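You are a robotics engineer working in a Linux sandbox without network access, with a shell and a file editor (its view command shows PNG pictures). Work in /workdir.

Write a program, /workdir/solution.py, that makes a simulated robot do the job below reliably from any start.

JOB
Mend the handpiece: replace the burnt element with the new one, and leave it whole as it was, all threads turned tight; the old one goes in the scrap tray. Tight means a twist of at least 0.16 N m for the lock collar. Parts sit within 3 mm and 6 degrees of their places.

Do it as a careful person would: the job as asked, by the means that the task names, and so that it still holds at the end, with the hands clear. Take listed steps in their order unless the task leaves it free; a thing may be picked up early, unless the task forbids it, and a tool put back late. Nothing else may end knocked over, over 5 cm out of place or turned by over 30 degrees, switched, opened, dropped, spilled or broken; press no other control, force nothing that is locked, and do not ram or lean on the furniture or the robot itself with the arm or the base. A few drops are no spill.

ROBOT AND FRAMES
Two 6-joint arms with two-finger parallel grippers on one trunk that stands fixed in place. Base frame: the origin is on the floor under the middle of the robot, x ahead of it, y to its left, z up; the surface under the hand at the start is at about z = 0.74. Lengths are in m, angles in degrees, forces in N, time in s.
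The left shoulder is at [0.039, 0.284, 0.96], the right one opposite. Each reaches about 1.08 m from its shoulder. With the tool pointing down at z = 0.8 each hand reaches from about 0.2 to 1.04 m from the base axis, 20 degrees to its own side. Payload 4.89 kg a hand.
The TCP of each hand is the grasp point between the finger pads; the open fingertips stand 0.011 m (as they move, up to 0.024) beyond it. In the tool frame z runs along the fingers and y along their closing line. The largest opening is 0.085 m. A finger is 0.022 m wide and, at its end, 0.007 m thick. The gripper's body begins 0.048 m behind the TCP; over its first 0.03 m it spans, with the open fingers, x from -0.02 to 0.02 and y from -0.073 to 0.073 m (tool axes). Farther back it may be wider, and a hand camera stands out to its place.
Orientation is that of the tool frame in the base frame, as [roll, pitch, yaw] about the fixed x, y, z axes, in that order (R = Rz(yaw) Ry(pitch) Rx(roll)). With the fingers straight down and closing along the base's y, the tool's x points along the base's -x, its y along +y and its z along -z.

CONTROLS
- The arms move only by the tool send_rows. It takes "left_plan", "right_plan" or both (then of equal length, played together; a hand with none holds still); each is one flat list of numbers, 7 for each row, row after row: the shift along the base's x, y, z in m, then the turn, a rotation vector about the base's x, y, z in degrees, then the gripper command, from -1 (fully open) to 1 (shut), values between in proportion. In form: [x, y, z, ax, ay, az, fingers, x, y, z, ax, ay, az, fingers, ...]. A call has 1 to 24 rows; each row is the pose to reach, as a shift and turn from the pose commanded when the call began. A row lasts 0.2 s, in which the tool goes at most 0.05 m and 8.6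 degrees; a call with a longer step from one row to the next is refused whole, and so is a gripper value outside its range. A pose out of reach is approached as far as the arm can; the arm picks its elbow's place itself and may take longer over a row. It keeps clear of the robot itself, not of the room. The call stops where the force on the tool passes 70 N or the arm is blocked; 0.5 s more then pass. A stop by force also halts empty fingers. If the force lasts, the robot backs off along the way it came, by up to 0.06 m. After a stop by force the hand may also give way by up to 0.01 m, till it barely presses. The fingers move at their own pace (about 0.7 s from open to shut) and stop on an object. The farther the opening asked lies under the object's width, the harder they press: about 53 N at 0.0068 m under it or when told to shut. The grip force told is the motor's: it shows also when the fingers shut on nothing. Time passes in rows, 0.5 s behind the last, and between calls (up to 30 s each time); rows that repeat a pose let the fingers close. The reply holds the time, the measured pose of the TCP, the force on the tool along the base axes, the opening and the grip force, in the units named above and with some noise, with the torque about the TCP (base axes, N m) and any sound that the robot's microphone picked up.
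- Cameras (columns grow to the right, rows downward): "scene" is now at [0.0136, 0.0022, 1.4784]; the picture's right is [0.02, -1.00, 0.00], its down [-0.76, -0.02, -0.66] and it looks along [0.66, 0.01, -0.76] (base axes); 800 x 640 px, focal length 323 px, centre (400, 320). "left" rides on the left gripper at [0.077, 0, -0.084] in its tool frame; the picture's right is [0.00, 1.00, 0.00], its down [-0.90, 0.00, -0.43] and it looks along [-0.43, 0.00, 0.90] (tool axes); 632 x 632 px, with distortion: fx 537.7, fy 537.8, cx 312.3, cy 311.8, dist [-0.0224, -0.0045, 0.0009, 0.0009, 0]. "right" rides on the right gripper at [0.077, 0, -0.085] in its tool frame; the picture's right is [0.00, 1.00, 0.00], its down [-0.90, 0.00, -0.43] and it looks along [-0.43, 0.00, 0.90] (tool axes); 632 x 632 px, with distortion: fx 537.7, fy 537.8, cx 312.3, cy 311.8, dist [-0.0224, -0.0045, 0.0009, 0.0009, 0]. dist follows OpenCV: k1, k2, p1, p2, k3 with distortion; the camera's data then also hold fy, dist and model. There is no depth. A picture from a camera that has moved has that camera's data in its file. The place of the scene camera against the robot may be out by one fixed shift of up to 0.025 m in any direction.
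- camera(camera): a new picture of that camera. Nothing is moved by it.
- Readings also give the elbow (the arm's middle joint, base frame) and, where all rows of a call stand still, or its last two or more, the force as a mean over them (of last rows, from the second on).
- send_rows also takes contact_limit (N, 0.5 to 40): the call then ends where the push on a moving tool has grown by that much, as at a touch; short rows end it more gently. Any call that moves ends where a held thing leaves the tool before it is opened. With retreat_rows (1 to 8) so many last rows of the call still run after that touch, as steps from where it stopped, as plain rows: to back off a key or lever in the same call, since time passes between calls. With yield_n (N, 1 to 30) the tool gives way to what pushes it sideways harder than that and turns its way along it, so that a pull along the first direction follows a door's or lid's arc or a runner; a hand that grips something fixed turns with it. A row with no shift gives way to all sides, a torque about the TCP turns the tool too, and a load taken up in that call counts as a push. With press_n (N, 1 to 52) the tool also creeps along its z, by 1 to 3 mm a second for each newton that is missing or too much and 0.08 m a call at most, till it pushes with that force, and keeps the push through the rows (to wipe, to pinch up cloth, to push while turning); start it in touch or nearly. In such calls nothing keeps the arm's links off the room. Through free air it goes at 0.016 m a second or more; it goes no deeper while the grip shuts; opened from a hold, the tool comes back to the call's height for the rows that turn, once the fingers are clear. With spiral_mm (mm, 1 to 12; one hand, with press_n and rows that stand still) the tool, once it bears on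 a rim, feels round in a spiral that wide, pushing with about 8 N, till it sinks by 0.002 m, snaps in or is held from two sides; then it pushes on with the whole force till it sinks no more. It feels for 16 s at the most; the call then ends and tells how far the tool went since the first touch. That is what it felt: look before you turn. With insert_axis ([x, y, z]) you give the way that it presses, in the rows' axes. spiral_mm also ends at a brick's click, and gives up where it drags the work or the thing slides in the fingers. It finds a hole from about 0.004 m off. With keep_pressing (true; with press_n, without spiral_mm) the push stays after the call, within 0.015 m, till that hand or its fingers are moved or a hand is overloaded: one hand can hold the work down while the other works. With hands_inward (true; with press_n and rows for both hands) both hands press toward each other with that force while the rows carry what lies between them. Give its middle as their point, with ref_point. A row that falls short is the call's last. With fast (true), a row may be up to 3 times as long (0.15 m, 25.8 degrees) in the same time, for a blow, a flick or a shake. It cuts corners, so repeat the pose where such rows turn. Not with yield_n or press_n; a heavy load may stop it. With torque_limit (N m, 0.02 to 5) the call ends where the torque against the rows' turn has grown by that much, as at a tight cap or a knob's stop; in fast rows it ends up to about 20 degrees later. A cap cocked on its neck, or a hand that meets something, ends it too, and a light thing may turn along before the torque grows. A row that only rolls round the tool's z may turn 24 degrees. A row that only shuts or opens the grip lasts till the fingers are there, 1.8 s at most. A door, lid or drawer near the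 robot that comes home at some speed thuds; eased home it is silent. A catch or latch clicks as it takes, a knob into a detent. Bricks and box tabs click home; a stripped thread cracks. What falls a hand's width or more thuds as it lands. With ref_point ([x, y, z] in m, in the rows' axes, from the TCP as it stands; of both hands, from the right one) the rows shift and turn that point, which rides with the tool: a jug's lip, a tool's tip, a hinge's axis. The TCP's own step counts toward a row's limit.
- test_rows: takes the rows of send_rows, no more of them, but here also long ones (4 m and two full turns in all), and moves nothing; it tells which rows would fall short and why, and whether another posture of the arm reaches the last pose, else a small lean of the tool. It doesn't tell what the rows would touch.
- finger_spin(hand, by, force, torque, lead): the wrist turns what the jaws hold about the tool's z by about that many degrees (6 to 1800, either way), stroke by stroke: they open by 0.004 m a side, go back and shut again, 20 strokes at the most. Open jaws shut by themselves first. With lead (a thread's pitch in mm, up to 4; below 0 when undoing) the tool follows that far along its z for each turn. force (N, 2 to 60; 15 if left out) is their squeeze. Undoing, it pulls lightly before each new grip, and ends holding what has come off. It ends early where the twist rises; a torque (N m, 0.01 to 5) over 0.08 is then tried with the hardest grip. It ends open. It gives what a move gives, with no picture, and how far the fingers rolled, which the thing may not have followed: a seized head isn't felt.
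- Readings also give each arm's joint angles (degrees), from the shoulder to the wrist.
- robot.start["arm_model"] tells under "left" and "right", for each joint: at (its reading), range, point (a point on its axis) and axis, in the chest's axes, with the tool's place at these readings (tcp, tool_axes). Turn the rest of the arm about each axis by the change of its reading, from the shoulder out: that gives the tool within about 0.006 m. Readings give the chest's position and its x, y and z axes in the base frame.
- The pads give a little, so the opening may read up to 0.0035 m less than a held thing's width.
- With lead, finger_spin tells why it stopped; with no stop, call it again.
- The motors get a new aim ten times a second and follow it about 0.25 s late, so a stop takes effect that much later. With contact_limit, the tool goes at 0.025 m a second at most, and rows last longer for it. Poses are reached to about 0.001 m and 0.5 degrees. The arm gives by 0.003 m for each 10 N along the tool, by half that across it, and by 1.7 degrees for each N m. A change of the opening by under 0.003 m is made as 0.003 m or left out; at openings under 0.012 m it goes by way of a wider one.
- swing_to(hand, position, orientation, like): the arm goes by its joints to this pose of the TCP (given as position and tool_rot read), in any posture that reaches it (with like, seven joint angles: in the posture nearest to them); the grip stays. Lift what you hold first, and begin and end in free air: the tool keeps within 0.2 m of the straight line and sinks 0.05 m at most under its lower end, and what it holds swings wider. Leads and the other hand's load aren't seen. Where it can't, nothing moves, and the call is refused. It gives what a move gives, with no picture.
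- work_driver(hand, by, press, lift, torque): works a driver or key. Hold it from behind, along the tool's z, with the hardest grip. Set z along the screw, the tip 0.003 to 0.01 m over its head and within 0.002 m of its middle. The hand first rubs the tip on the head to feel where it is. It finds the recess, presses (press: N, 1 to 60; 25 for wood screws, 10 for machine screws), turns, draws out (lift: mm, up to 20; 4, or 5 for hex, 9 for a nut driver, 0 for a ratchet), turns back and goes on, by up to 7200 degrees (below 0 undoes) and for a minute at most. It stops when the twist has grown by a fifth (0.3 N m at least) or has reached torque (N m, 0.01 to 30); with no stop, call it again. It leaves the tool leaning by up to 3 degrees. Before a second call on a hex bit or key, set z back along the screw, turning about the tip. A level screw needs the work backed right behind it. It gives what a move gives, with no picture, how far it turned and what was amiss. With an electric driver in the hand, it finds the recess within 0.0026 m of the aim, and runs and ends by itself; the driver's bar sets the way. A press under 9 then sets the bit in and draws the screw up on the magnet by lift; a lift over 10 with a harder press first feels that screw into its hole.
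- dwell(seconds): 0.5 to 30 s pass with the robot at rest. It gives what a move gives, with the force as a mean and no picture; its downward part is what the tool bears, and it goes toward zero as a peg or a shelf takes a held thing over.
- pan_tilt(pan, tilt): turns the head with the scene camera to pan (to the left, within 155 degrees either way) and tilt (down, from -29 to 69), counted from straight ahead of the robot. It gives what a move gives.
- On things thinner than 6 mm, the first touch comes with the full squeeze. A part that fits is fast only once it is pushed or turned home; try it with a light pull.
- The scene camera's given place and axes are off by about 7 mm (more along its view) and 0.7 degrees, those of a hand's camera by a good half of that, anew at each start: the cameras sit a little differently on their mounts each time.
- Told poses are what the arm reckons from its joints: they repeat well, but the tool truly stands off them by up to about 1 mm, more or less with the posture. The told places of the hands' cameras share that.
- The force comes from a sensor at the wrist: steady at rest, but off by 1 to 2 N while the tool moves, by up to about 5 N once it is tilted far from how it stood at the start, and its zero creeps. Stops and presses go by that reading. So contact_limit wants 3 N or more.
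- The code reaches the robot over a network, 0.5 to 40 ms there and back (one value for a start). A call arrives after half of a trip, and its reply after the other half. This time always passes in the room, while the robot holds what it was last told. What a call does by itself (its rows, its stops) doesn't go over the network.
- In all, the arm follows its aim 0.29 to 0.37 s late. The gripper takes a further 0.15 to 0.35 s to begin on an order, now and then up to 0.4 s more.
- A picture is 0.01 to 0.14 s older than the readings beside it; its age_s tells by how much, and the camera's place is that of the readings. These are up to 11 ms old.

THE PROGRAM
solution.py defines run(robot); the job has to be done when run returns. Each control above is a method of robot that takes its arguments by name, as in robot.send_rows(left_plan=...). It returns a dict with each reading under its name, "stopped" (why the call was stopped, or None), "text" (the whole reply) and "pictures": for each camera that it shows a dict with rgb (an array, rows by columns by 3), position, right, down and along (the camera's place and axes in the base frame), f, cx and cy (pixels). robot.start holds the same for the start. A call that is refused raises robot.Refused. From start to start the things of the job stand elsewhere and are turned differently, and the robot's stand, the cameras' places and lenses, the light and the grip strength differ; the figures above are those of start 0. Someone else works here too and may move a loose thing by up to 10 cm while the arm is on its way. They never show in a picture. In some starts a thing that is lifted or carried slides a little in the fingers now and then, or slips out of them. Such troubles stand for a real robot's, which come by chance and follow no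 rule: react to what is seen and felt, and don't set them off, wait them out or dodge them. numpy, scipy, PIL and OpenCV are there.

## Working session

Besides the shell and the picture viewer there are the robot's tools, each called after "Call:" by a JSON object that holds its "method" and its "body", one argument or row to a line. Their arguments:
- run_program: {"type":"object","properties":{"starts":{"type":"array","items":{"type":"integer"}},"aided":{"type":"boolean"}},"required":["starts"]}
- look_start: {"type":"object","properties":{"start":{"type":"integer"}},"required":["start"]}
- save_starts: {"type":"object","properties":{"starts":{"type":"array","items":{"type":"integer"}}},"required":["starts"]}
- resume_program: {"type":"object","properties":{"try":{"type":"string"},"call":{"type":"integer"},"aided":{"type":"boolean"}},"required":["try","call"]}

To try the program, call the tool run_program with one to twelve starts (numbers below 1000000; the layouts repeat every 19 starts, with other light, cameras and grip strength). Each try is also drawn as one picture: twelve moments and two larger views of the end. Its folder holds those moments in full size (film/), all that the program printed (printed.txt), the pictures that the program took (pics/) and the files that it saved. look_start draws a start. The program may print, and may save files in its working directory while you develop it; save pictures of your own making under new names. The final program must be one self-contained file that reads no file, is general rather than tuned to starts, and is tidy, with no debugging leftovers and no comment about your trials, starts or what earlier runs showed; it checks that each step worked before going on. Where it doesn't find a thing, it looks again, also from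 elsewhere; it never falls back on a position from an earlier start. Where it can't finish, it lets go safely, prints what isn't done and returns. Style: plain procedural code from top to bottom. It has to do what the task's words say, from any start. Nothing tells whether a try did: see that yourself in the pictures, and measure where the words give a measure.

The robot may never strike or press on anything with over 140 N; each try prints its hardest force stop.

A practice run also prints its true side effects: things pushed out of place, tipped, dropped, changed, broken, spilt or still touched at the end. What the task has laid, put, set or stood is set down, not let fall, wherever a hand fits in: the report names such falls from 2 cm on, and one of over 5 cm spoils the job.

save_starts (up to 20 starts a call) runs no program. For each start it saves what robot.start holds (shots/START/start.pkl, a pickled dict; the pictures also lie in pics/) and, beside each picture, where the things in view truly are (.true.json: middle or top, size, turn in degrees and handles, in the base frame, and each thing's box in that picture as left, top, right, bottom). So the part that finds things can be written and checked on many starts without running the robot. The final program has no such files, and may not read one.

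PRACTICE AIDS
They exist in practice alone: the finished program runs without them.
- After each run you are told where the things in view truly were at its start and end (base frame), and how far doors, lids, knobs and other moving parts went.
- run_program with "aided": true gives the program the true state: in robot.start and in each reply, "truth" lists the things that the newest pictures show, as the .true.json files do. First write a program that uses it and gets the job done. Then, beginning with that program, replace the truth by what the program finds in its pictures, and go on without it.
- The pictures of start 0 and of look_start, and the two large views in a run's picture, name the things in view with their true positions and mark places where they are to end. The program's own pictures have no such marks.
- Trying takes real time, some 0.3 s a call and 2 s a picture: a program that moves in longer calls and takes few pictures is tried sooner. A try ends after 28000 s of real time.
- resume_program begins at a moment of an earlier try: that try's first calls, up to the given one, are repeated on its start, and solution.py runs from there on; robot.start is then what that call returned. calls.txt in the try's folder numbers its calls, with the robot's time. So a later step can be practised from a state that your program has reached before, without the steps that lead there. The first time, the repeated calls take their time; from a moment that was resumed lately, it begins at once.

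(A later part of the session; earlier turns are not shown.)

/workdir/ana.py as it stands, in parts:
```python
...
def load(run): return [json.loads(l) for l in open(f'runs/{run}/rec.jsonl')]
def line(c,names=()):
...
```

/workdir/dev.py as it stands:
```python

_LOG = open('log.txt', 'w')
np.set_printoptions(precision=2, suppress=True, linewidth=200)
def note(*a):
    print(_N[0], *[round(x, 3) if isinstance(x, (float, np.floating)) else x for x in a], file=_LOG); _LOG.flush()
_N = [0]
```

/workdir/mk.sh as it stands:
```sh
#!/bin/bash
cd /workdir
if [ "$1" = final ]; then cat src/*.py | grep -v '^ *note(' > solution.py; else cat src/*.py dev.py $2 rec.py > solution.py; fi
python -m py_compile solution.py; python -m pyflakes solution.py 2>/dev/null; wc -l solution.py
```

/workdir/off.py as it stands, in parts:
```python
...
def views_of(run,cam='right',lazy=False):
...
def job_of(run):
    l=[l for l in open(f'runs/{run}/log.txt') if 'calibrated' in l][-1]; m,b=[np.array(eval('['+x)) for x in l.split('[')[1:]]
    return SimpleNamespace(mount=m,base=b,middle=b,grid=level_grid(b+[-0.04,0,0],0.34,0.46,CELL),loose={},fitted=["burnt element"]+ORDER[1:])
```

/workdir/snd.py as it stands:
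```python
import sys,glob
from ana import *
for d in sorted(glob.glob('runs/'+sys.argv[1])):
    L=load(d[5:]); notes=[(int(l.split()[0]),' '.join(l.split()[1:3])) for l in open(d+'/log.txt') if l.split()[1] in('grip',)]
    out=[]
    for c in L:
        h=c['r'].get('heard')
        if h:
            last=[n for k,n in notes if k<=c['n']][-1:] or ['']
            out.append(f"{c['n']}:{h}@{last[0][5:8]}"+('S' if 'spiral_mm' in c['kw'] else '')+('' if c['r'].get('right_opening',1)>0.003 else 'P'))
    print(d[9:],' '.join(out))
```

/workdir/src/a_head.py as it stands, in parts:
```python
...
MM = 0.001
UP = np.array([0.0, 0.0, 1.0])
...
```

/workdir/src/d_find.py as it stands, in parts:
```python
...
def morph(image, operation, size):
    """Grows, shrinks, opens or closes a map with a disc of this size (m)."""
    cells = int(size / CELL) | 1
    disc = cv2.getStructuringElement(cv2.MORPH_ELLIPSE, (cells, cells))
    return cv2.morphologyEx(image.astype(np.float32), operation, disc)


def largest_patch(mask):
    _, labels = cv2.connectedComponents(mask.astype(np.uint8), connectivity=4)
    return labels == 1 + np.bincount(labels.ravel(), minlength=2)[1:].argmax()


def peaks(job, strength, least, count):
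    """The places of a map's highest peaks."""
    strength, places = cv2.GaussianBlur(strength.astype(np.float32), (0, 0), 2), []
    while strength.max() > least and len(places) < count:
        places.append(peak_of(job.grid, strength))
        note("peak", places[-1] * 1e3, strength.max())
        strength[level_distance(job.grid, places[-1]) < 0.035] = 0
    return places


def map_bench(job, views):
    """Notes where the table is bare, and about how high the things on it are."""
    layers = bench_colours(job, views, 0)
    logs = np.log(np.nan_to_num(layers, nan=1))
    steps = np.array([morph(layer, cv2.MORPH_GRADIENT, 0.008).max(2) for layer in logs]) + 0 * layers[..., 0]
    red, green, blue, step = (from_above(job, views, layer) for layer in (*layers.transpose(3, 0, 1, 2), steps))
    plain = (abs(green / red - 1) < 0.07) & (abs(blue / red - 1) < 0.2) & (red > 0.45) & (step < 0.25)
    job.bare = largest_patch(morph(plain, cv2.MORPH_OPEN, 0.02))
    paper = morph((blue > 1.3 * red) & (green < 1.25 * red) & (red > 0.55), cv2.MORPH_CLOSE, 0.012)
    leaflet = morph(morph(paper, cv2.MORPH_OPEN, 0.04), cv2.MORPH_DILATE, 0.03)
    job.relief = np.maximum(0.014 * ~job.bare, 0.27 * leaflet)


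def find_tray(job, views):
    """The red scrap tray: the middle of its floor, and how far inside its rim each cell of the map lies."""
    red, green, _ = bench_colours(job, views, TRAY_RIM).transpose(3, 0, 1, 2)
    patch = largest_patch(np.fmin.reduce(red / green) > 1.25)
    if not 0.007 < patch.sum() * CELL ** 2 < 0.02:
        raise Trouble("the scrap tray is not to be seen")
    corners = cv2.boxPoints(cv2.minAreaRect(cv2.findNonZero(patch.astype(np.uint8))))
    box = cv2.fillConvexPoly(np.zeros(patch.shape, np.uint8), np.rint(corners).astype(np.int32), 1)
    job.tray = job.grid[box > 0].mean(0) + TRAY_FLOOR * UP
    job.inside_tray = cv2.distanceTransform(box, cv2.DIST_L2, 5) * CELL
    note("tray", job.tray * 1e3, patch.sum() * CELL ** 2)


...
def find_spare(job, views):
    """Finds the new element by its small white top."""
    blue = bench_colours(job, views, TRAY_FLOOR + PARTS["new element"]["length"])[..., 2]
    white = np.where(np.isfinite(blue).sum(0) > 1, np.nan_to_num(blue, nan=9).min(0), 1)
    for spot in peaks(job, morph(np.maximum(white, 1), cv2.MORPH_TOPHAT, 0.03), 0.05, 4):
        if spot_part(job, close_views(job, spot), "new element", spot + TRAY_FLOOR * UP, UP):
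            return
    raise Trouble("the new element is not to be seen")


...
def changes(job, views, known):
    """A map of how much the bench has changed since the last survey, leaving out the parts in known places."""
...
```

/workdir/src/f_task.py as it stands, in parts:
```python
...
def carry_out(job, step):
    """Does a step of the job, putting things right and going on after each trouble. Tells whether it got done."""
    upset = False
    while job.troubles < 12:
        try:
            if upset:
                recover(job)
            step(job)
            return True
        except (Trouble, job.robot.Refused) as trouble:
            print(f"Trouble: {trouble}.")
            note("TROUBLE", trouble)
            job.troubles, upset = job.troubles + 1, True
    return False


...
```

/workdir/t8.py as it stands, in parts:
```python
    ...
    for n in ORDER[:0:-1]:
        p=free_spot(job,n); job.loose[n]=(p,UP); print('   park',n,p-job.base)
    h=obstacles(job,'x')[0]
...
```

View /workdir/v/a.png

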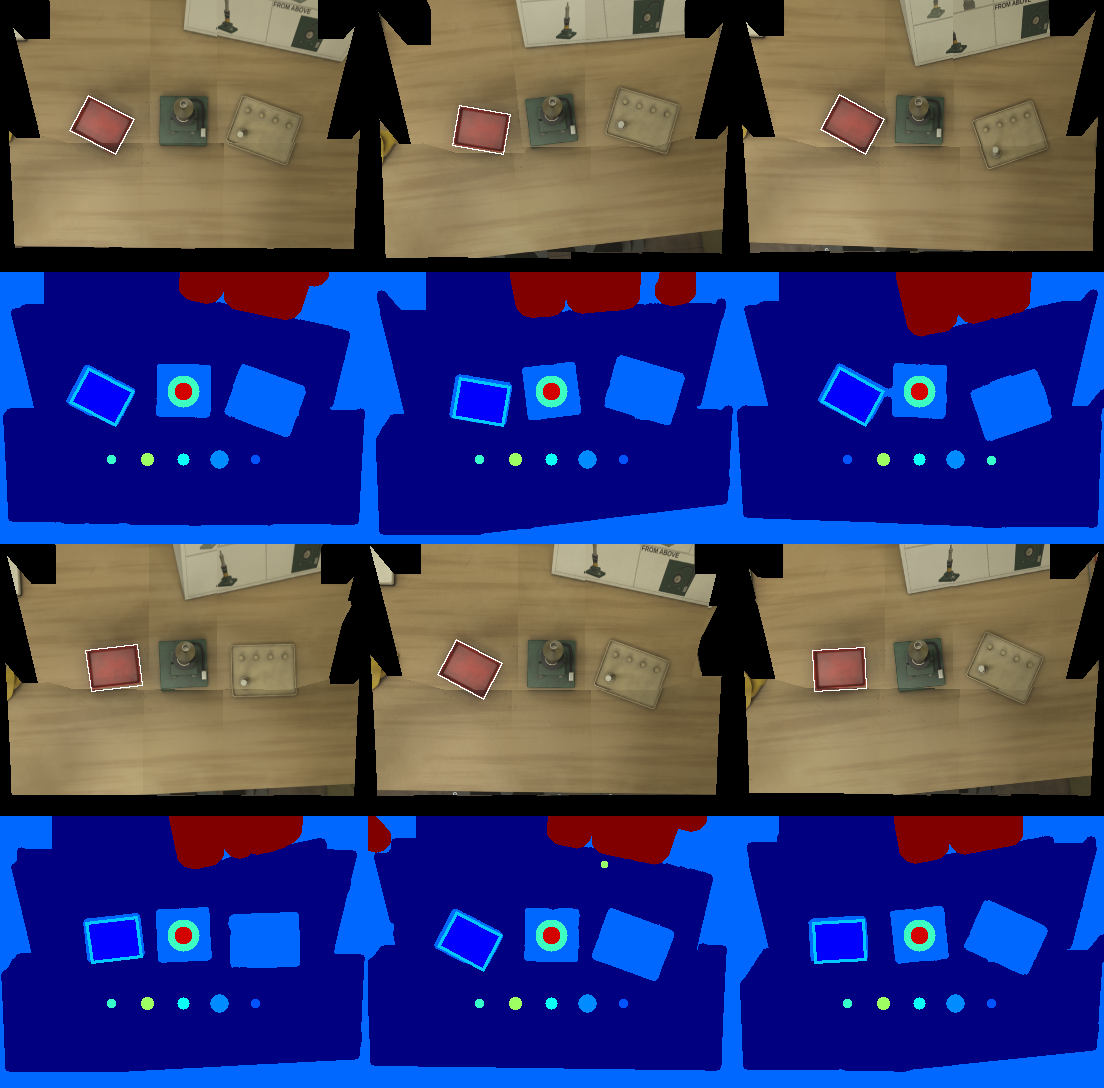

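```bash
cd /workdir && python - <<'E'
s=open('src/d_find.py').read()
s=s.replace('''    leaflet = morph(morph(paper, cv2.MORPH_OPEN, 0.04), cv2.MORPH_DILATE, 0.03)
    job.relief = np.maximum(0.014 * ~job.bare, 0.27 * leaflet)
''','''    paper = morph(morph(paper, cv2.MORPH_OPEN, 0.025), cv2.MORPH_DILATE, 0.1) * ~job.bare
    leaflet = box_round(largest_patch(paper)) if paper.any() else 0 * paper
    job.relief = np.maximum(0.014 * ~job.bare, 0.27 * morph(leaflet, cv2.MORPH_DILATE, 0.02))
''')
s=s.replace('''def peaks(job''','''def box_round(patch):
    """The smallest rectangle that covers a patch of a map."""
    corners = cv2.boxPoints(cv2.minAreaRect(cv2.findNonZero(patch.astype(np.uint8))))
    return cv2.fillConvexPoly(np.zeros(patch.shape, np.uint8), np.rint(corners).astype(np.int32), 1)


def peaks(job''')
s=s.replace('''    corners = cv2.boxPoints(cv2.minAreaRect(cv2.findNonZero(patch.astype(np.uint8))))
    box = cv2.fillConvexPoly(np.zeros(patch.shape, np.uint8), np.rint(corners).astype(np.int32), 1)
''','''    box = box_round(patch)
''')
s=s.replace('''    for spot in peaks(job, morph(np.maximum(white, 1), cv2.MORPH_TOPHAT, 0.03), 0.05, 4):
''','''    near_leaflet = morph(job.relief > 0.1, cv2.MORPH_DILATE, 0.12)
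    for spot in peaks(job, morph(np.maximum(white, 1), cv2.MORPH_TOPHAT, 0.03) * (1 - near_leaflet), 0.05, 4):
''')
open('src/d_find.py','w').write(s)
s=open('t8.py').read()
s=s.replace("0.03), 0.05, 4)","0.03)*(1-morph(job.relief > 0.1, cv2.MORPH_DILATE, 0.12)), 0.05, 4)").replace("; print('   park',n,p-job.base)","")
open('t8.py','w').write(s)
E
python t8.py
```

```text
020_start1 [0.538, 0.086, 0.754] [0.515, -0.264, 0.779]
   tray [538.14  84.76 743.9 ] 0.0127375
   peak [ 514.39 -263.99  739.9 ] 0.25839418
   peak [274.39  73.51 739.9 ] 0.061084773
   peak [259.39 -11.49 739.9 ] 0.058975708
   peak [291.89 -98.99 739.9 ] 0.05715998
020_start8 [0.577, 0.238, 0.754] [0.586, -0.112, 0.779]
   tray [573.78 238.28 743.8 ] 0.012725
   peak [ 585.03 -109.22  739.8 ] 0.31717333
   peak [295.03 230.78 739.8 ] 0.08359987
   peak [295.03 133.28 739.8 ] 0.07004814
   peak [ 632.53 -136.72  739.8 ] 0.05844818
020_start15 [0.541, 0.068, 0.754] [0.47, -0.291, 0.779]
   tray [539.66  68.36 743.7 ] 0.01269375
   peak [ 469.66 -289.14  739.7 ] 0.19668585
   peak [259.66  13.36 739.7 ] 0.075717196
   peak [277.16  93.36 739.7 ] 0.061268933
   peak [309.66  48.36 739.7 ] 0.05140831
021_start17 [0.598, 0.182, 0.754] [0.559, -0.144, 0.779]
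   tray [594.7  181.93 744.3 ] 0.012637500000000001
   peak [ 558.27 -143.75  740.3 ] 0.26763356
   peak [308.27  93.75 740.3 ] 0.068218544
   peak [ 603.27 -191.25  740.3 ] 0.06119222
   peak [ 565.77 -178.75  740.3 ] 0.0590303
021_start20 [0.538, 0.086, 0.754] [0.515, -0.264, 0.779]
   tray [537.07  85.11 743.8 ] 0.012762500000000001
   peak [ 514.16 -263.44  739.8 ] 0.21458529
   peak [274.16  79.06 739.8 ] 0.06238675
   peak [309.16  84.06 739.8 ] 0.060063824
   peak [259.16  -5.94 739.8 ] 0.059806634
021_start3 [0.57, 0.11, 0.754] [0.567, -0.248, 0.779]
   tray [566.63 108.42 743.9 ] 0.012925
   peak [ 566.6  -249.08  739.9 ] 0.26910615
   peak [284.1  100.92 739.9 ] 0.074790925
   peak [284.1  -11.58 739.9 ] 0.065972954
   peak [319.1   18.42 739.9 ] 0.06539343
```

View /workdir/v/a.png

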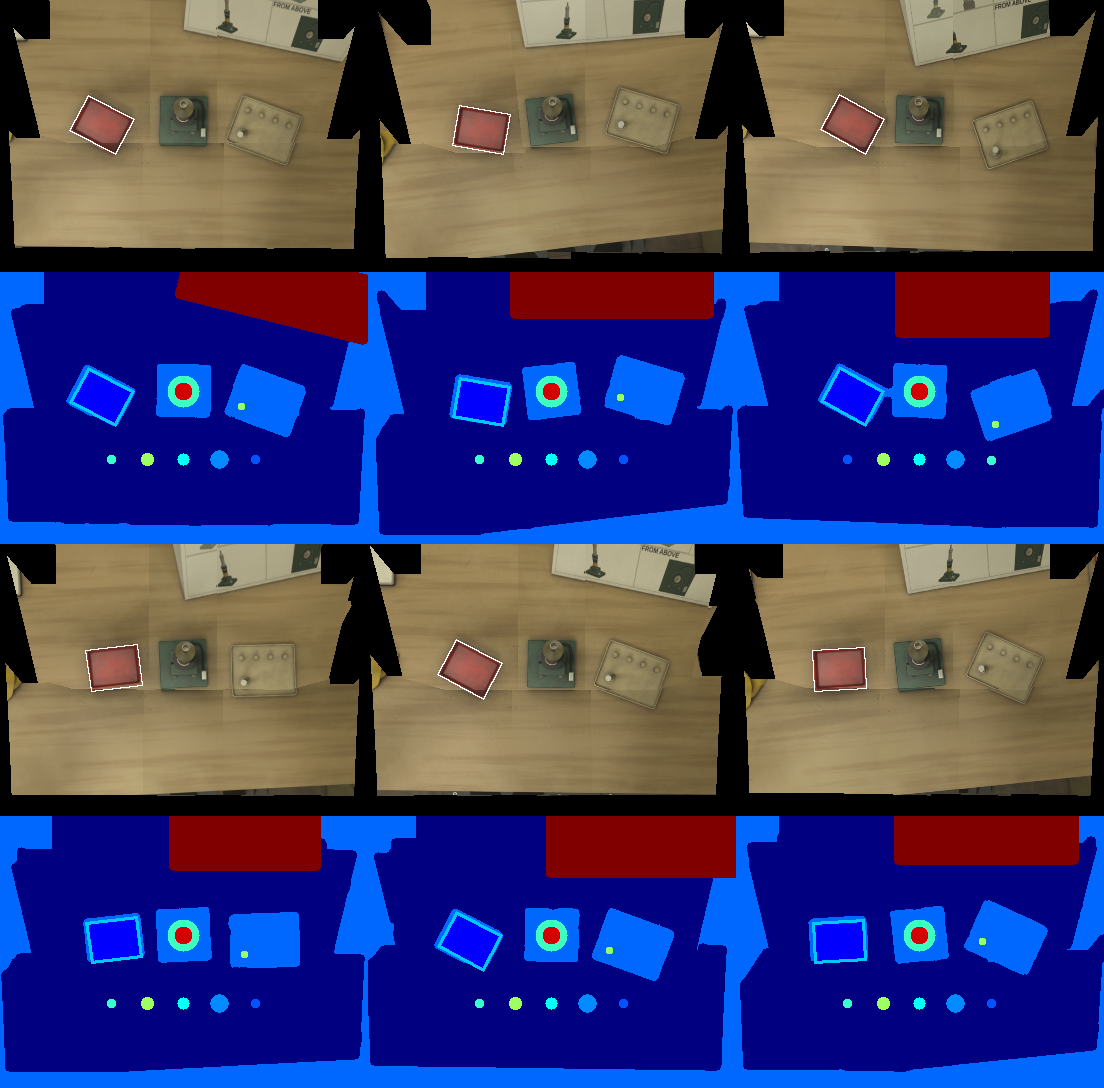

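```bash
cd /workdir && sed -i 's/while job.troubles < 12:/while job.troubles < PATIENCE:/' src/f_task.py && sed -i 's/^CELL = .*/&\nPATIENCE = 12  # how many troubles are put right before giving up/' src/a_head.py && echo 'PATIENCE = 3' > x2.py && ./mk.sh dev x2.py
```

```text
1370 solution.py
```

Call:
{"method": "run_program", "body": {
  "starts": [17,20,3],
  "aided": true
}}

```text
start 17: the program ran to its end; ended at 1104 s after 658 calls; force stops 0; side effects: none; picture: runs/022_start17/film.png
truly, at the start (base frame, m): steel barrel middle [0.606, 0.008, 0.902], turned -87.0 degrees; new element middle [0.559, -0.144, 0.779], turned -88.0 degrees; lock collar middle [0.606, 0.008, 0.865], turned -87.0 degrees; air nozzle middle [0.606, 0.008, 0.948], turned -87.0 degrees; scrap tray top [0.598, 0.182, 0.744], turned -83.0 degrees; scrap tray middle [0.598, 0.182, 0.754], turned -83.0 degrees; spares tray middle [0.593, -0.193, 0.75], turned -88.0 degrees; screen cloth middle [0.586, 0.508, 0.761], its own corners [[0.688, 0.521, 0.746], [0.648, 0.538, 0.741], [0.497, 0.571, 0.741], [0.605, 0.405, 0.747]], 24% lying open
truly, at the end (base frame, m): steel barrel middle [0.606, 0.008, 0.902], turned -87.0 degrees; lock collar middle [0.606, 0.008, 0.865], turned 38.0 degrees; air nozzle middle [0.606, 0.008, 0.948], turned -87.0 degrees; burnt element middle [0.595, 0.182, 0.752], turned 90.0 degrees; scrap tray top [0.598, 0.182, 0.744], turned -83.0 degrees; clamped handle middle [0.606, 0.008, 0.802], turned -87.0 degrees; spares tray middle [0.593, -0.193, 0.75], turned -88.0 degrees
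The handpiece is mended.

start 20: the program ran to its end; ended at 1101 s after 642 calls; force stops 0; side effects: none; picture: runs/022_start20/film.png
truly, at the start (base frame, m): steel barrel middle [0.552, -0.119, 0.902], turned -91.0 degrees; new element middle [0.515, -0.264, 0.779], turned -110.0 degrees; lock collar middle [0.552, -0.119, 0.865], turned -91.0 degrees; air nozzle middle [0.552, -0.119, 0.948], turned -91.0 degrees; scrap tray top [0.538, 0.086, 0.744], turned -118.0 degrees
truly, at the end (base frame, m): steel barrel middle [0.552, -0.118, 0.902], turned -91.0 degrees; lock collar middle [0.552, -0.119, 0.865], turned 38.0 degrees; air nozzle middle [0.552, -0.118, 0.948], turned -91.0 degrees; burnt element middle [0.54, 0.093, 0.751], turned 59.0 degrees; scrap tray top [0.538, 0.086, 0.744], turned -118.0 degrees; clamped handle middle [0.552, -0.119, 0.802], turned -91.0 degrees; spares tray middle [0.528, -0.322, 0.75], turned -110.0 degrees
The handpiece is mended.

start 3: the program ran to its end; ended at 1089 s after 652 calls; force stops 0; side effects: none; picture: runs/022_start3/film.png
truly, at the start (base frame, m): steel barrel middle [0.582, -0.091, 0.902], turned -84.0 degrees; new element middle [0.567, -0.248, 0.779], turned -114.0 degrees; lock collar middle [0.582, -0.091, 0.865], turned -84.0 degrees; air nozzle middle [0.582, -0.091, 0.948], turned -84.0 degrees; scrap tray top [0.57, 0.11, 0.744], turned -86.0 degrees; scrap tray middle [0.57, 0.11, 0.754], turned -86.0 degrees; clamped handle middle [0.582, -0.091, 0.802], turned -84.0 degrees; spares tray middle [0.576, -0.307, 0.75], turned -114.0 degrees
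truly, at the end (base frame, m): steel barrel middle [0.583, -0.092, 0.902], turned -83.0 degrees; lock collar middle [0.582, -0.091, 0.865], turned 44.0 degrees; air nozzle middle [0.583, -0.091, 0.948], turned -83.0 degrees; burnt element middle [0.567, 0.11, 0.752], turned 89.0 degrees; scrap tray top [0.57, 0.109, 0.744], turned -86.0 degrees; clamped handle middle [0.582, -0.091, 0.802], turned -84.0 degrees; spares tray middle [0.576, -0.307, 0.75], turned -114.0 degrees
The handpiece is mended.
```

```bash
cd /workdir; cat runs/022_start17/log.txt | cut -c1-170; python snd.py '022*'; python ev.py '022*'
```

```text
6 scan 0.485 [0.61 0.01 0.74]
21 mount [  4.52   1.84   2.38   3.86 -10.71  -5.12] [605.79   8.76 740.2 ] 0.744
26 felt 0.196
26 calibrated [0.004525078799246674, 0.0019273409151506489, 0.0022078992384773084, 0.0038630055177782704, -0.010709671072987446, -0.0051223687491627] [0.6057917956736342,
45 tray [594.4  181.84 744.4 ] 0.013
45 peak [ 558.29 -143.74  740.4 ] 0.284
45 peak [308.29  96.26 740.4 ] 0.067
45 peak [ 603.29 -191.24  740.4 ] 0.065
45 peak [313.29 186.26 740.4 ] 0.058
60 spot new element 0.516 [ 559.55 -143.65  744.25] [ 0. -0.  1.]
67 follow 6 [0.01 0.05 0.  ] 0.945
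67 offset nozzle 0.851 [-0.29 -0.1   0.26]
72 grip nozzle 26.7 32.3 [0.0, 0.1, 0.5]
82 choice 0.0 0.0 -0.0
87 set nozzle -0.123
96 follow 5 [0.29 0.22 0.  ] 0.965
96 offset collar 0.623 [-0.12  0.06  0.06]
104 grip collar 41.9 37.6 [0.7, 0.0, 1.2]
107 stroke 0.0 -9.2
113 grip collar 41.9 37.5 [0.5, 0.1, 0.5]
116 stroke 0.0 -8.9
122 grip collar 41.9 38.1 [2.1, -0.5, 0.4]
125 stroke 0.1 -8.4
131 grip collar 41.9 37.9 [1.5, -0.6, 1.0]
134 stroke 3.2 -0.1
142 choice 0.0 180.0 -0.2
147 set collar 0.35
156 follow 4 [0.02 0.11 0.  ] 0.736
156 offset barrel 0.882 [1.14 0.45 0.14]
161 grip barrel 22.8 22.2 [0.0, 0.5, 0.5]
170 choice 0.0 0.0 0.0
175 set barrel 0.175
184 follow 3 [ 0.07 -0.18  0.  ] 0.764
184 offset ring 0.79 [ 0.47  0.02 -0.58]
189 grip ring 19.1 18.0 [-0.1, 0.1, 0.4]
198 choice 0.0 0.0 -0.1
203 set ring 0.083
212 follow 2 [0.05 0.13 0.  ] 0.738
212 offset sleeve 0.85 [ 0.31  0.28 -0.03]
217 grip sleeve 19.1 18.5 [-0.3, 0.0, 0.4]
226 choice 0.112 45.0 -0.1
231 set sleeve -0.033
252 tray [594.59 182.52 744.4 ] 0.013
252 spot new element 0.612 [ 559.44 -143.55  744.18] [ 0. -0.  1.]
252 spot sleeve 0.628 [436.14 191.2  740.4 ] [ 0. -0.  1.]
252 spot ring 0.556 [ 435.43 -170.53  740.37] [0. 0. 1.]
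252 spot barrel 0.833 [436.76 102.01 740.43] [ 0. -0.  1.]
252 spot collar 0.758 [435.59 -80.67 740.33] [-0.  0.  1.]
252 spot nozzle 0.674 [435.05   9.46 740.29] [0. 0. 1.]
252 peak [458.29 101.26 740.4 ] 0.346
252 peak [463.29 -91.24 740.4 ] 0.331
252 peak [438.29 173.76 740.4 ] 0.201
252 peak [440.79  -8.74 740.4 ] 0.199
258 follow 1 [0.11 0.19 0.  ] 0.723
258 offset burnt element 0.525 [ 0.04  0.15 -1.08]
259 choice 4.5 0.0 60.0
265 grip burnt element 13.2 33.9 [-1.9, 1.0, -0.4]
273 choice 0.45 180.0 -29.899
279 set burnt element 0.211
303 tray [594.4  181.84 744.4 ] 0.011
303 spot burnt element 0.728 [629.32 182.44 751.46] [-1.    0.   -0.02]
303 spot new element 0.572 [ 559.32 -143.17  744.13] [ 0. -0.  1.]
303 spot sleeve 0.611 [436.72 191.55 740.39] [ 0. -0.  1.]
303 spot ring 0.58 [ 435.37 -170.47  740.32] [0. 0. 1.]
303 spot barrel 0.858 [436.82 102.09 740.53] [-0. -0.  1.]
303 spot collar 0.689 [435.55 -80.09 740.12] [-0.  0.  1.]
303 spot nozzle 0.745 [435.03   9.55 740.18] [0. 0. 1.]
303 peak [503.29 153.76 740.4 ] 0.28
303 peak [495.79 188.76 740.4 ] 0.21
303 peak [510.79 113.76 740.4 ] 0.209
303 peak [598.29 163.76 740.4 ] 0.192
309 follow 0 [0.02 0.04 0.  ] 0.721
324 spot new element 0.557 [ 559.3  -143.88  744.07] [ 0. -0.  1.]
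325 choice 0.0 0.0 -0.0
331 grip new element 13.2 32.7 [-0.2, 0.0, 0.5]
335 hold new element 0.547 -0.897
338 lowered new element [0.23 0.34 1.17] [-0.3, -0.2, 1.2]
350 pressed new element 1.1 -0.2 13.7 1
358 follow 1 [-0.11  0.23  0.  ] 0.781
373 spot sleeve 0.811 [436.32 191.66 740.15] [ 0. -0.  1.]
374 choice 0.113 -45.0 0.0
380 grip sleeve 19.1 17.2 [0.0, 0.1, 1.8]
384 hold sleeve 0.827 0.483
389 lowered sleeve [0.13 0.44 3.45] [-0.1, 0.1, 1.0]
392 lowered sleeve [ 1.23 -0.46  4.05] [0.0, 0.5, 0.5]
395 lowered sleeve [-0.97  0.34  4.05] [-0.1, -0.1, 0.4]
398 lowered sleeve [ 0.13 -0.46 -0.15] [-0.2, 0.1, 0.4]
406 follow 2 [0.12 0.16 0.  ] 0.763
421 spot ring 0.857 [ 436.25 -171.27  739.94] [-0.  0.  1.]
422 choice 0.0 0.0 0.0
428 grip ring 19.1 17.3 [0.4, 0.4, 0.3]
432 hold ring 0.751 0.53
435 lowered ring [ 0.04  0.24 -0.26] [-0.6, 0.2, 0.2]
448 follow 3 [0.03 0.03 0.  ] 0.763
463 spot barrel 0.766 [437.37 102.05 740.23] [-0. -0.  1.]
464 choice 0.0 0.0 0.0
470 grip barrel 22.8 22.1 [-0.6, 0.3, 0.1]
474 hold barrel 0.9 0.575
478 lowered barrel [ 0.4   0.54 47.43] [-0.5, -0.6, 1.1]
482 lowered barrel [ 0.6  -0.16 -0.17] [-0.4, 0.1, 0.5]
495 follow 4 [-0.11  0.01  0.  ] 0.68
510 spot collar 0.698 [435.54 -80.28 740.23] [-0.  0.  1.]
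511 choice 0.0 0.0 0.0
517 grip collar 41.9 37.8 [-0.8, 0.1, 0.8]
521 hold collar 0.618 0.02
527 lowered collar [-0.31 -0.16  7.03] [-0.5, 0.3, 0.5]
535 grip collar 41.9 37.6 [-0.3, -0.1, 0.8]
542 grip collar 41.9 37.8 [-0.1, -0.9, 0.7]
549 grip collar 41.9 37.4 [-0.4, -1.1, 0.3]
556 grip collar 41.9 37.7 [-0.5, 0.1, 0.2]
559 stiff 1063.5
563 grip collar 41.3 38.2 [-1.3, 0.2, 0.6]
570 tight 0.04 [0.14 0.16 0.18 0.22 0.24 0.25 0.27]
578 follow 5 [0.3  0.14 0.  ] 0.954
578 offset collar 0.592 [-0.31 -0.15  0.98]
584 follow 5 [-0.03  0.11  0.  ] 0.677
599 spot nozzle 0.805 [435.36   9.33 740.03] [-0. -0.  1.]
600 choice 0.0 0.0 0.0
606 grip nozzle 26.7 32.6 [0.3, 0.1, 0.6]
610 hold nozzle 0.911 0.235
613 lowered nozzle [0.53 0.44 5.63] [0.0, 0.0, 0.5]
629 pressed nozzle 5.4 -0.1 16.2 0
637 follow 6 [-0.04  0.17  0.  ] 0.648
637 offset nozzle 0.778 [-0.15  0.4   0.42]
655 tray [594.59 182.52 744.4 ] 0.011
655 spot burnt element 0.769 [629.39 182.43 751.48] [-1.    0.01 -0.02]
655 peak [508.29 103.76 740.4 ] 0.331
655 peak [460.79 101.26 740.4 ] 0.323
655 peak [503.29 153.76 740.4 ] 0.266
655 peak [485.79 193.76 740.4 ] 0.252
start17 80:pop@noz 267:pop@bur 350:snap@newP 628:snap@nozP
start20 81:pop@noz 190:pop@rin 191:snap@rin 266:pop@bur 348:snap@newP 613:snap@nozP
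start3 82:pop@noz 266:pop@bur 348:snap@newP 623:snap@nozP
runs/022_start17
  274-275 t452 burnt element: in hand [ 6.3 -0.5 17.6]->[ 6.7  0.5 17.8] tilt 0->69 []
  275-276 t454 burnt element: in hand [ 6.7  0.5 17.8]->[ 5.5  0.2 17.8] tilt 69->90 []
  279-280 t467 burnt element: world [0.595 0.182 0.758]->[0.595 0.182 0.752] tilt 90->91 []
  349-350 t566 new element: world [0.607 0.009 0.89 ]->[0.606 0.008 0.889] tilt 1->0 []
  627-628 t1072 air nozzle: world [0.606 0.008 0.952]->[0.606 0.008 0.949] tilt 2->1 []
runs/022_start20
  276-277 t462 burnt element: in hand [ 6.   0.3 17.1]->[ 6.3 -0.5 17. ] tilt 0->82 []
  277-278 t463 burnt element: in hand [ 6.3 -0.5 17. ]->[ 6.2 -0.1 17.1] tilt 82->90 []
  281-282 t476 burnt element: world [0.537 0.087 0.758]->[0.54  0.093 0.751] tilt 90->91 []
  612-613 t1070 air nozzle: world [ 0.552 -0.118  0.952]->[ 0.552 -0.118  0.948] tilt 1->0 []
runs/022_start3
  275-276 t447 burnt element: in hand [ 5.3  0.7 18.3]->[ 5.5  0.  17.9] tilt 0->69 []
  276-277 t449 burnt element: in hand [ 5.5  0.  17.9]->[ 6.3  0.1 17.6] tilt 69->90 []
  277-278 t451 burnt element: in hand [ 6.3  0.1 17.6]->[ 6.6  0.3 17.6] tilt 90->93 []
  280-281 t461 burnt element: world [0.568 0.108 0.759]->[0.567 0.11  0.752] tilt 93->91 []
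  418-419 t680 guide ring: in hand [ 0.  -0.3 19.4]->[ 0.   0.7 17.4] tilt 0->0 []
  419-420 t683 guide ring: in hand [ 0.   0.7 17.4]->[-0.7 -0.3 14.8] tilt 0->0 []
  430-431 t701 guide ring: world [ 0.582 -0.091  0.922]->[ 0.582 -0.091  0.92 ] tilt 0->0 []
  613-614 t1046 air nozzle: world [ 0.583 -0.092  0.956]->[ 0.583 -0.092  0.954] tilt 1->1 []
  622-623 t1058 air nozzle: world [ 0.583 -0.092  0.952]->[ 0.583 -0.091  0.948] tilt 2->1 []
```

```bash
cd /workdir; cp -r src old/src_022; grep -n "left the tool" runs/014_start3/rec.jsonl | cut -c1-30; python - <<'E'
from ana import *
L=load('014_start3')
k=[c['n'] for c in L if 'left the tool' in (c['r'].get('stopped') or '')][0]
for c in L[k-5:k+2]: print(line(c,['barrel'])[:420])
E
cat > t9.py <<'E'
from off import *
import off
off.note=lambda *a: print('  ',*a)
run='022_start17'; job=job_of(run); V=views_of(run)
print([v['n'] for v in V])
S=lambda n:[v for v in V if v['n']<=n][-6:]
A,B=S(45),S(252)
job.reference=(A,[('new element',(np.array([.5595,-.1436,.744]),UP))])
known=[(n,(np.array(p)*MM,UP)) for n,p in dict(sleeve=[436.14,191.2,740.4],ring=[435.43,-170.53,740.37],barrel=[436.76,102.01,740.43],collar=[435.59,-80.67,740.33],nozzle=[435.05,9.46,740.29]).items()]
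ims=[]
for k in (known,[]):
    c=changes(job,B,k); peaks(job,c,0.08,8)
    ims.append(cv2.resize(cv2.applyColorMap((np.clip(c,0,1)*255)[::-1,::-1].astype(np.uint8),cv2.COLORMAP_JET),(632,467)))
ims.append(ims[0]*0)
cv2.imwrite('v/a.png',np.vstack([np.hstack(ims)]+[np.hstack([cv2.imread(v['file'])[::-1,::-1] for v in B[i:i+3]]) for i in (0,3)]))
E
python t9.py
```

```text
206:{"n": 205, "call": "send_r
200 send_r r5(0.0,0.0,-144.0|0) t279 [0.4119,-0.2106,0.8763] [-179.8,-0.1,179.8] F[0.2,0.2,-0.1] Tz-0.01 o40.4 g0  <barr [0.412,-0.211,0.778] y-84.0 t0> <plug [0.583,-0.562,0.745] y96.0 t90>
201 camera camer=right  <barr [0.412,-0.211,0.778] y-84.0 t0> <plug [0.583,-0.562,0.745] y96.0 t90>
202 send_r r2(0.0,0.0,-20.0|0) t280 [0.4119,-0.2108,0.8562] [-179.8,-0.1,179.8] F[0.1,0.5,0.5] Tz-0.01 o40.4 g0  <barr [0.412,-0.211,0.778] y-84.0 t0> <plug [0.583,-0.562,0.745] y96.0 t90>
203 send_r r3(0.0,0.0,-50.0|0) t282 [0.4122,-0.2107,0.8062] [-179.8,-0.1,179.8] F[0.2,0.2,0.2] Tz0.01 o40.4 g0  <barr [0.412,-0.211,0.778] y-84.0 t0> <plug [0.583,-0.562,0.745] y96.0 t90>
204 send_r r4(0.0,0.0,0.0|0) t284 [0.4122,-0.2107,0.8063] [-179.8,-0.1,179.8] F[0.3,-0.1,0.5] Tz0.0 o22.7 g20  <barr [0.412,-0.211,0.778] y-84.0 t0> <plug [0.583,-0.562,0.745] y96.0 t90>
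205 send_r r6(0.0,0.0,216.0|0) t285 [0.4118,-0.2106,0.9802] [179.9,0.0,179.8] F[0.0,0.6,-0.3] Tz-0.04 o18.9 g0 stopped in row 5: the held thing left the tool <barr [0.412,-0.158,0.763] y-33.0 t76>
206 dwell secon=3 t289 [0.4119,-0.2107,0.9801] [179.9,0.0,179.8] F[0.0,0.4,-0.5] Tz-0.03 o18.9 g0  <barr [0.412,-0.161,0.753] y6.0 t92>
[6, 9, 12, 15, 18, 21, 30, 33, 36, 39, 42, 45, 49, 55, 60, 64, 67, 93, 96, 153, 156, 181, 184, 209, 212, 237, 240, 243, 246, 249, 252, 255, 258, 288, 291, 294, 297, 300, 303, 306, 309, 313, 319, 324, 335, 355, 358, 362, 368, 373, 384, 403, 406, 410, 416, 421, 432, 445, 448, 452, 458, 463, 474, 492, 495, 499, 505, 510, 521, 575, 578, 581, 584, 588, 594, 599, 610, 634, 637, 640, 643, 646, 649, 652, 655]
   peak [458.29 101.26 740.4 ] 0.3463247
   peak [463.29 -91.24 740.4 ] 0.33138037
   peak [438.29 173.76 740.4 ] 0.20098104
   peak [440.79  -8.74 740.4 ] 0.19940032
   peak [ 430.79 -106.24  740.4 ] 0.16006471
   peak [430.79 123.76 740.4 ] 0.14598002
   peak [435.79 208.76 740.4 ] 0.13711236
   peak [438.29  28.76 740.4 ] 0.12431407
   peak [435.79 -81.24 740.4 ] 0.99999654
   peak [438.29   8.76 740.4 ] 0.9726795
   peak [440.79 101.26 740.4 ] 0.9257029
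   peak [ 438.29 -171.24  740.4 ] 0.9043892
   peak [435.79 188.76 740.4 ] 0.8748625
   peak [470.79 -83.74 740.4 ] 0.25188547
   peak [425.79  68.76 740.4 ] 0.15799151
   peak [475.79 101.26 740.4 ] 0.11992975
```

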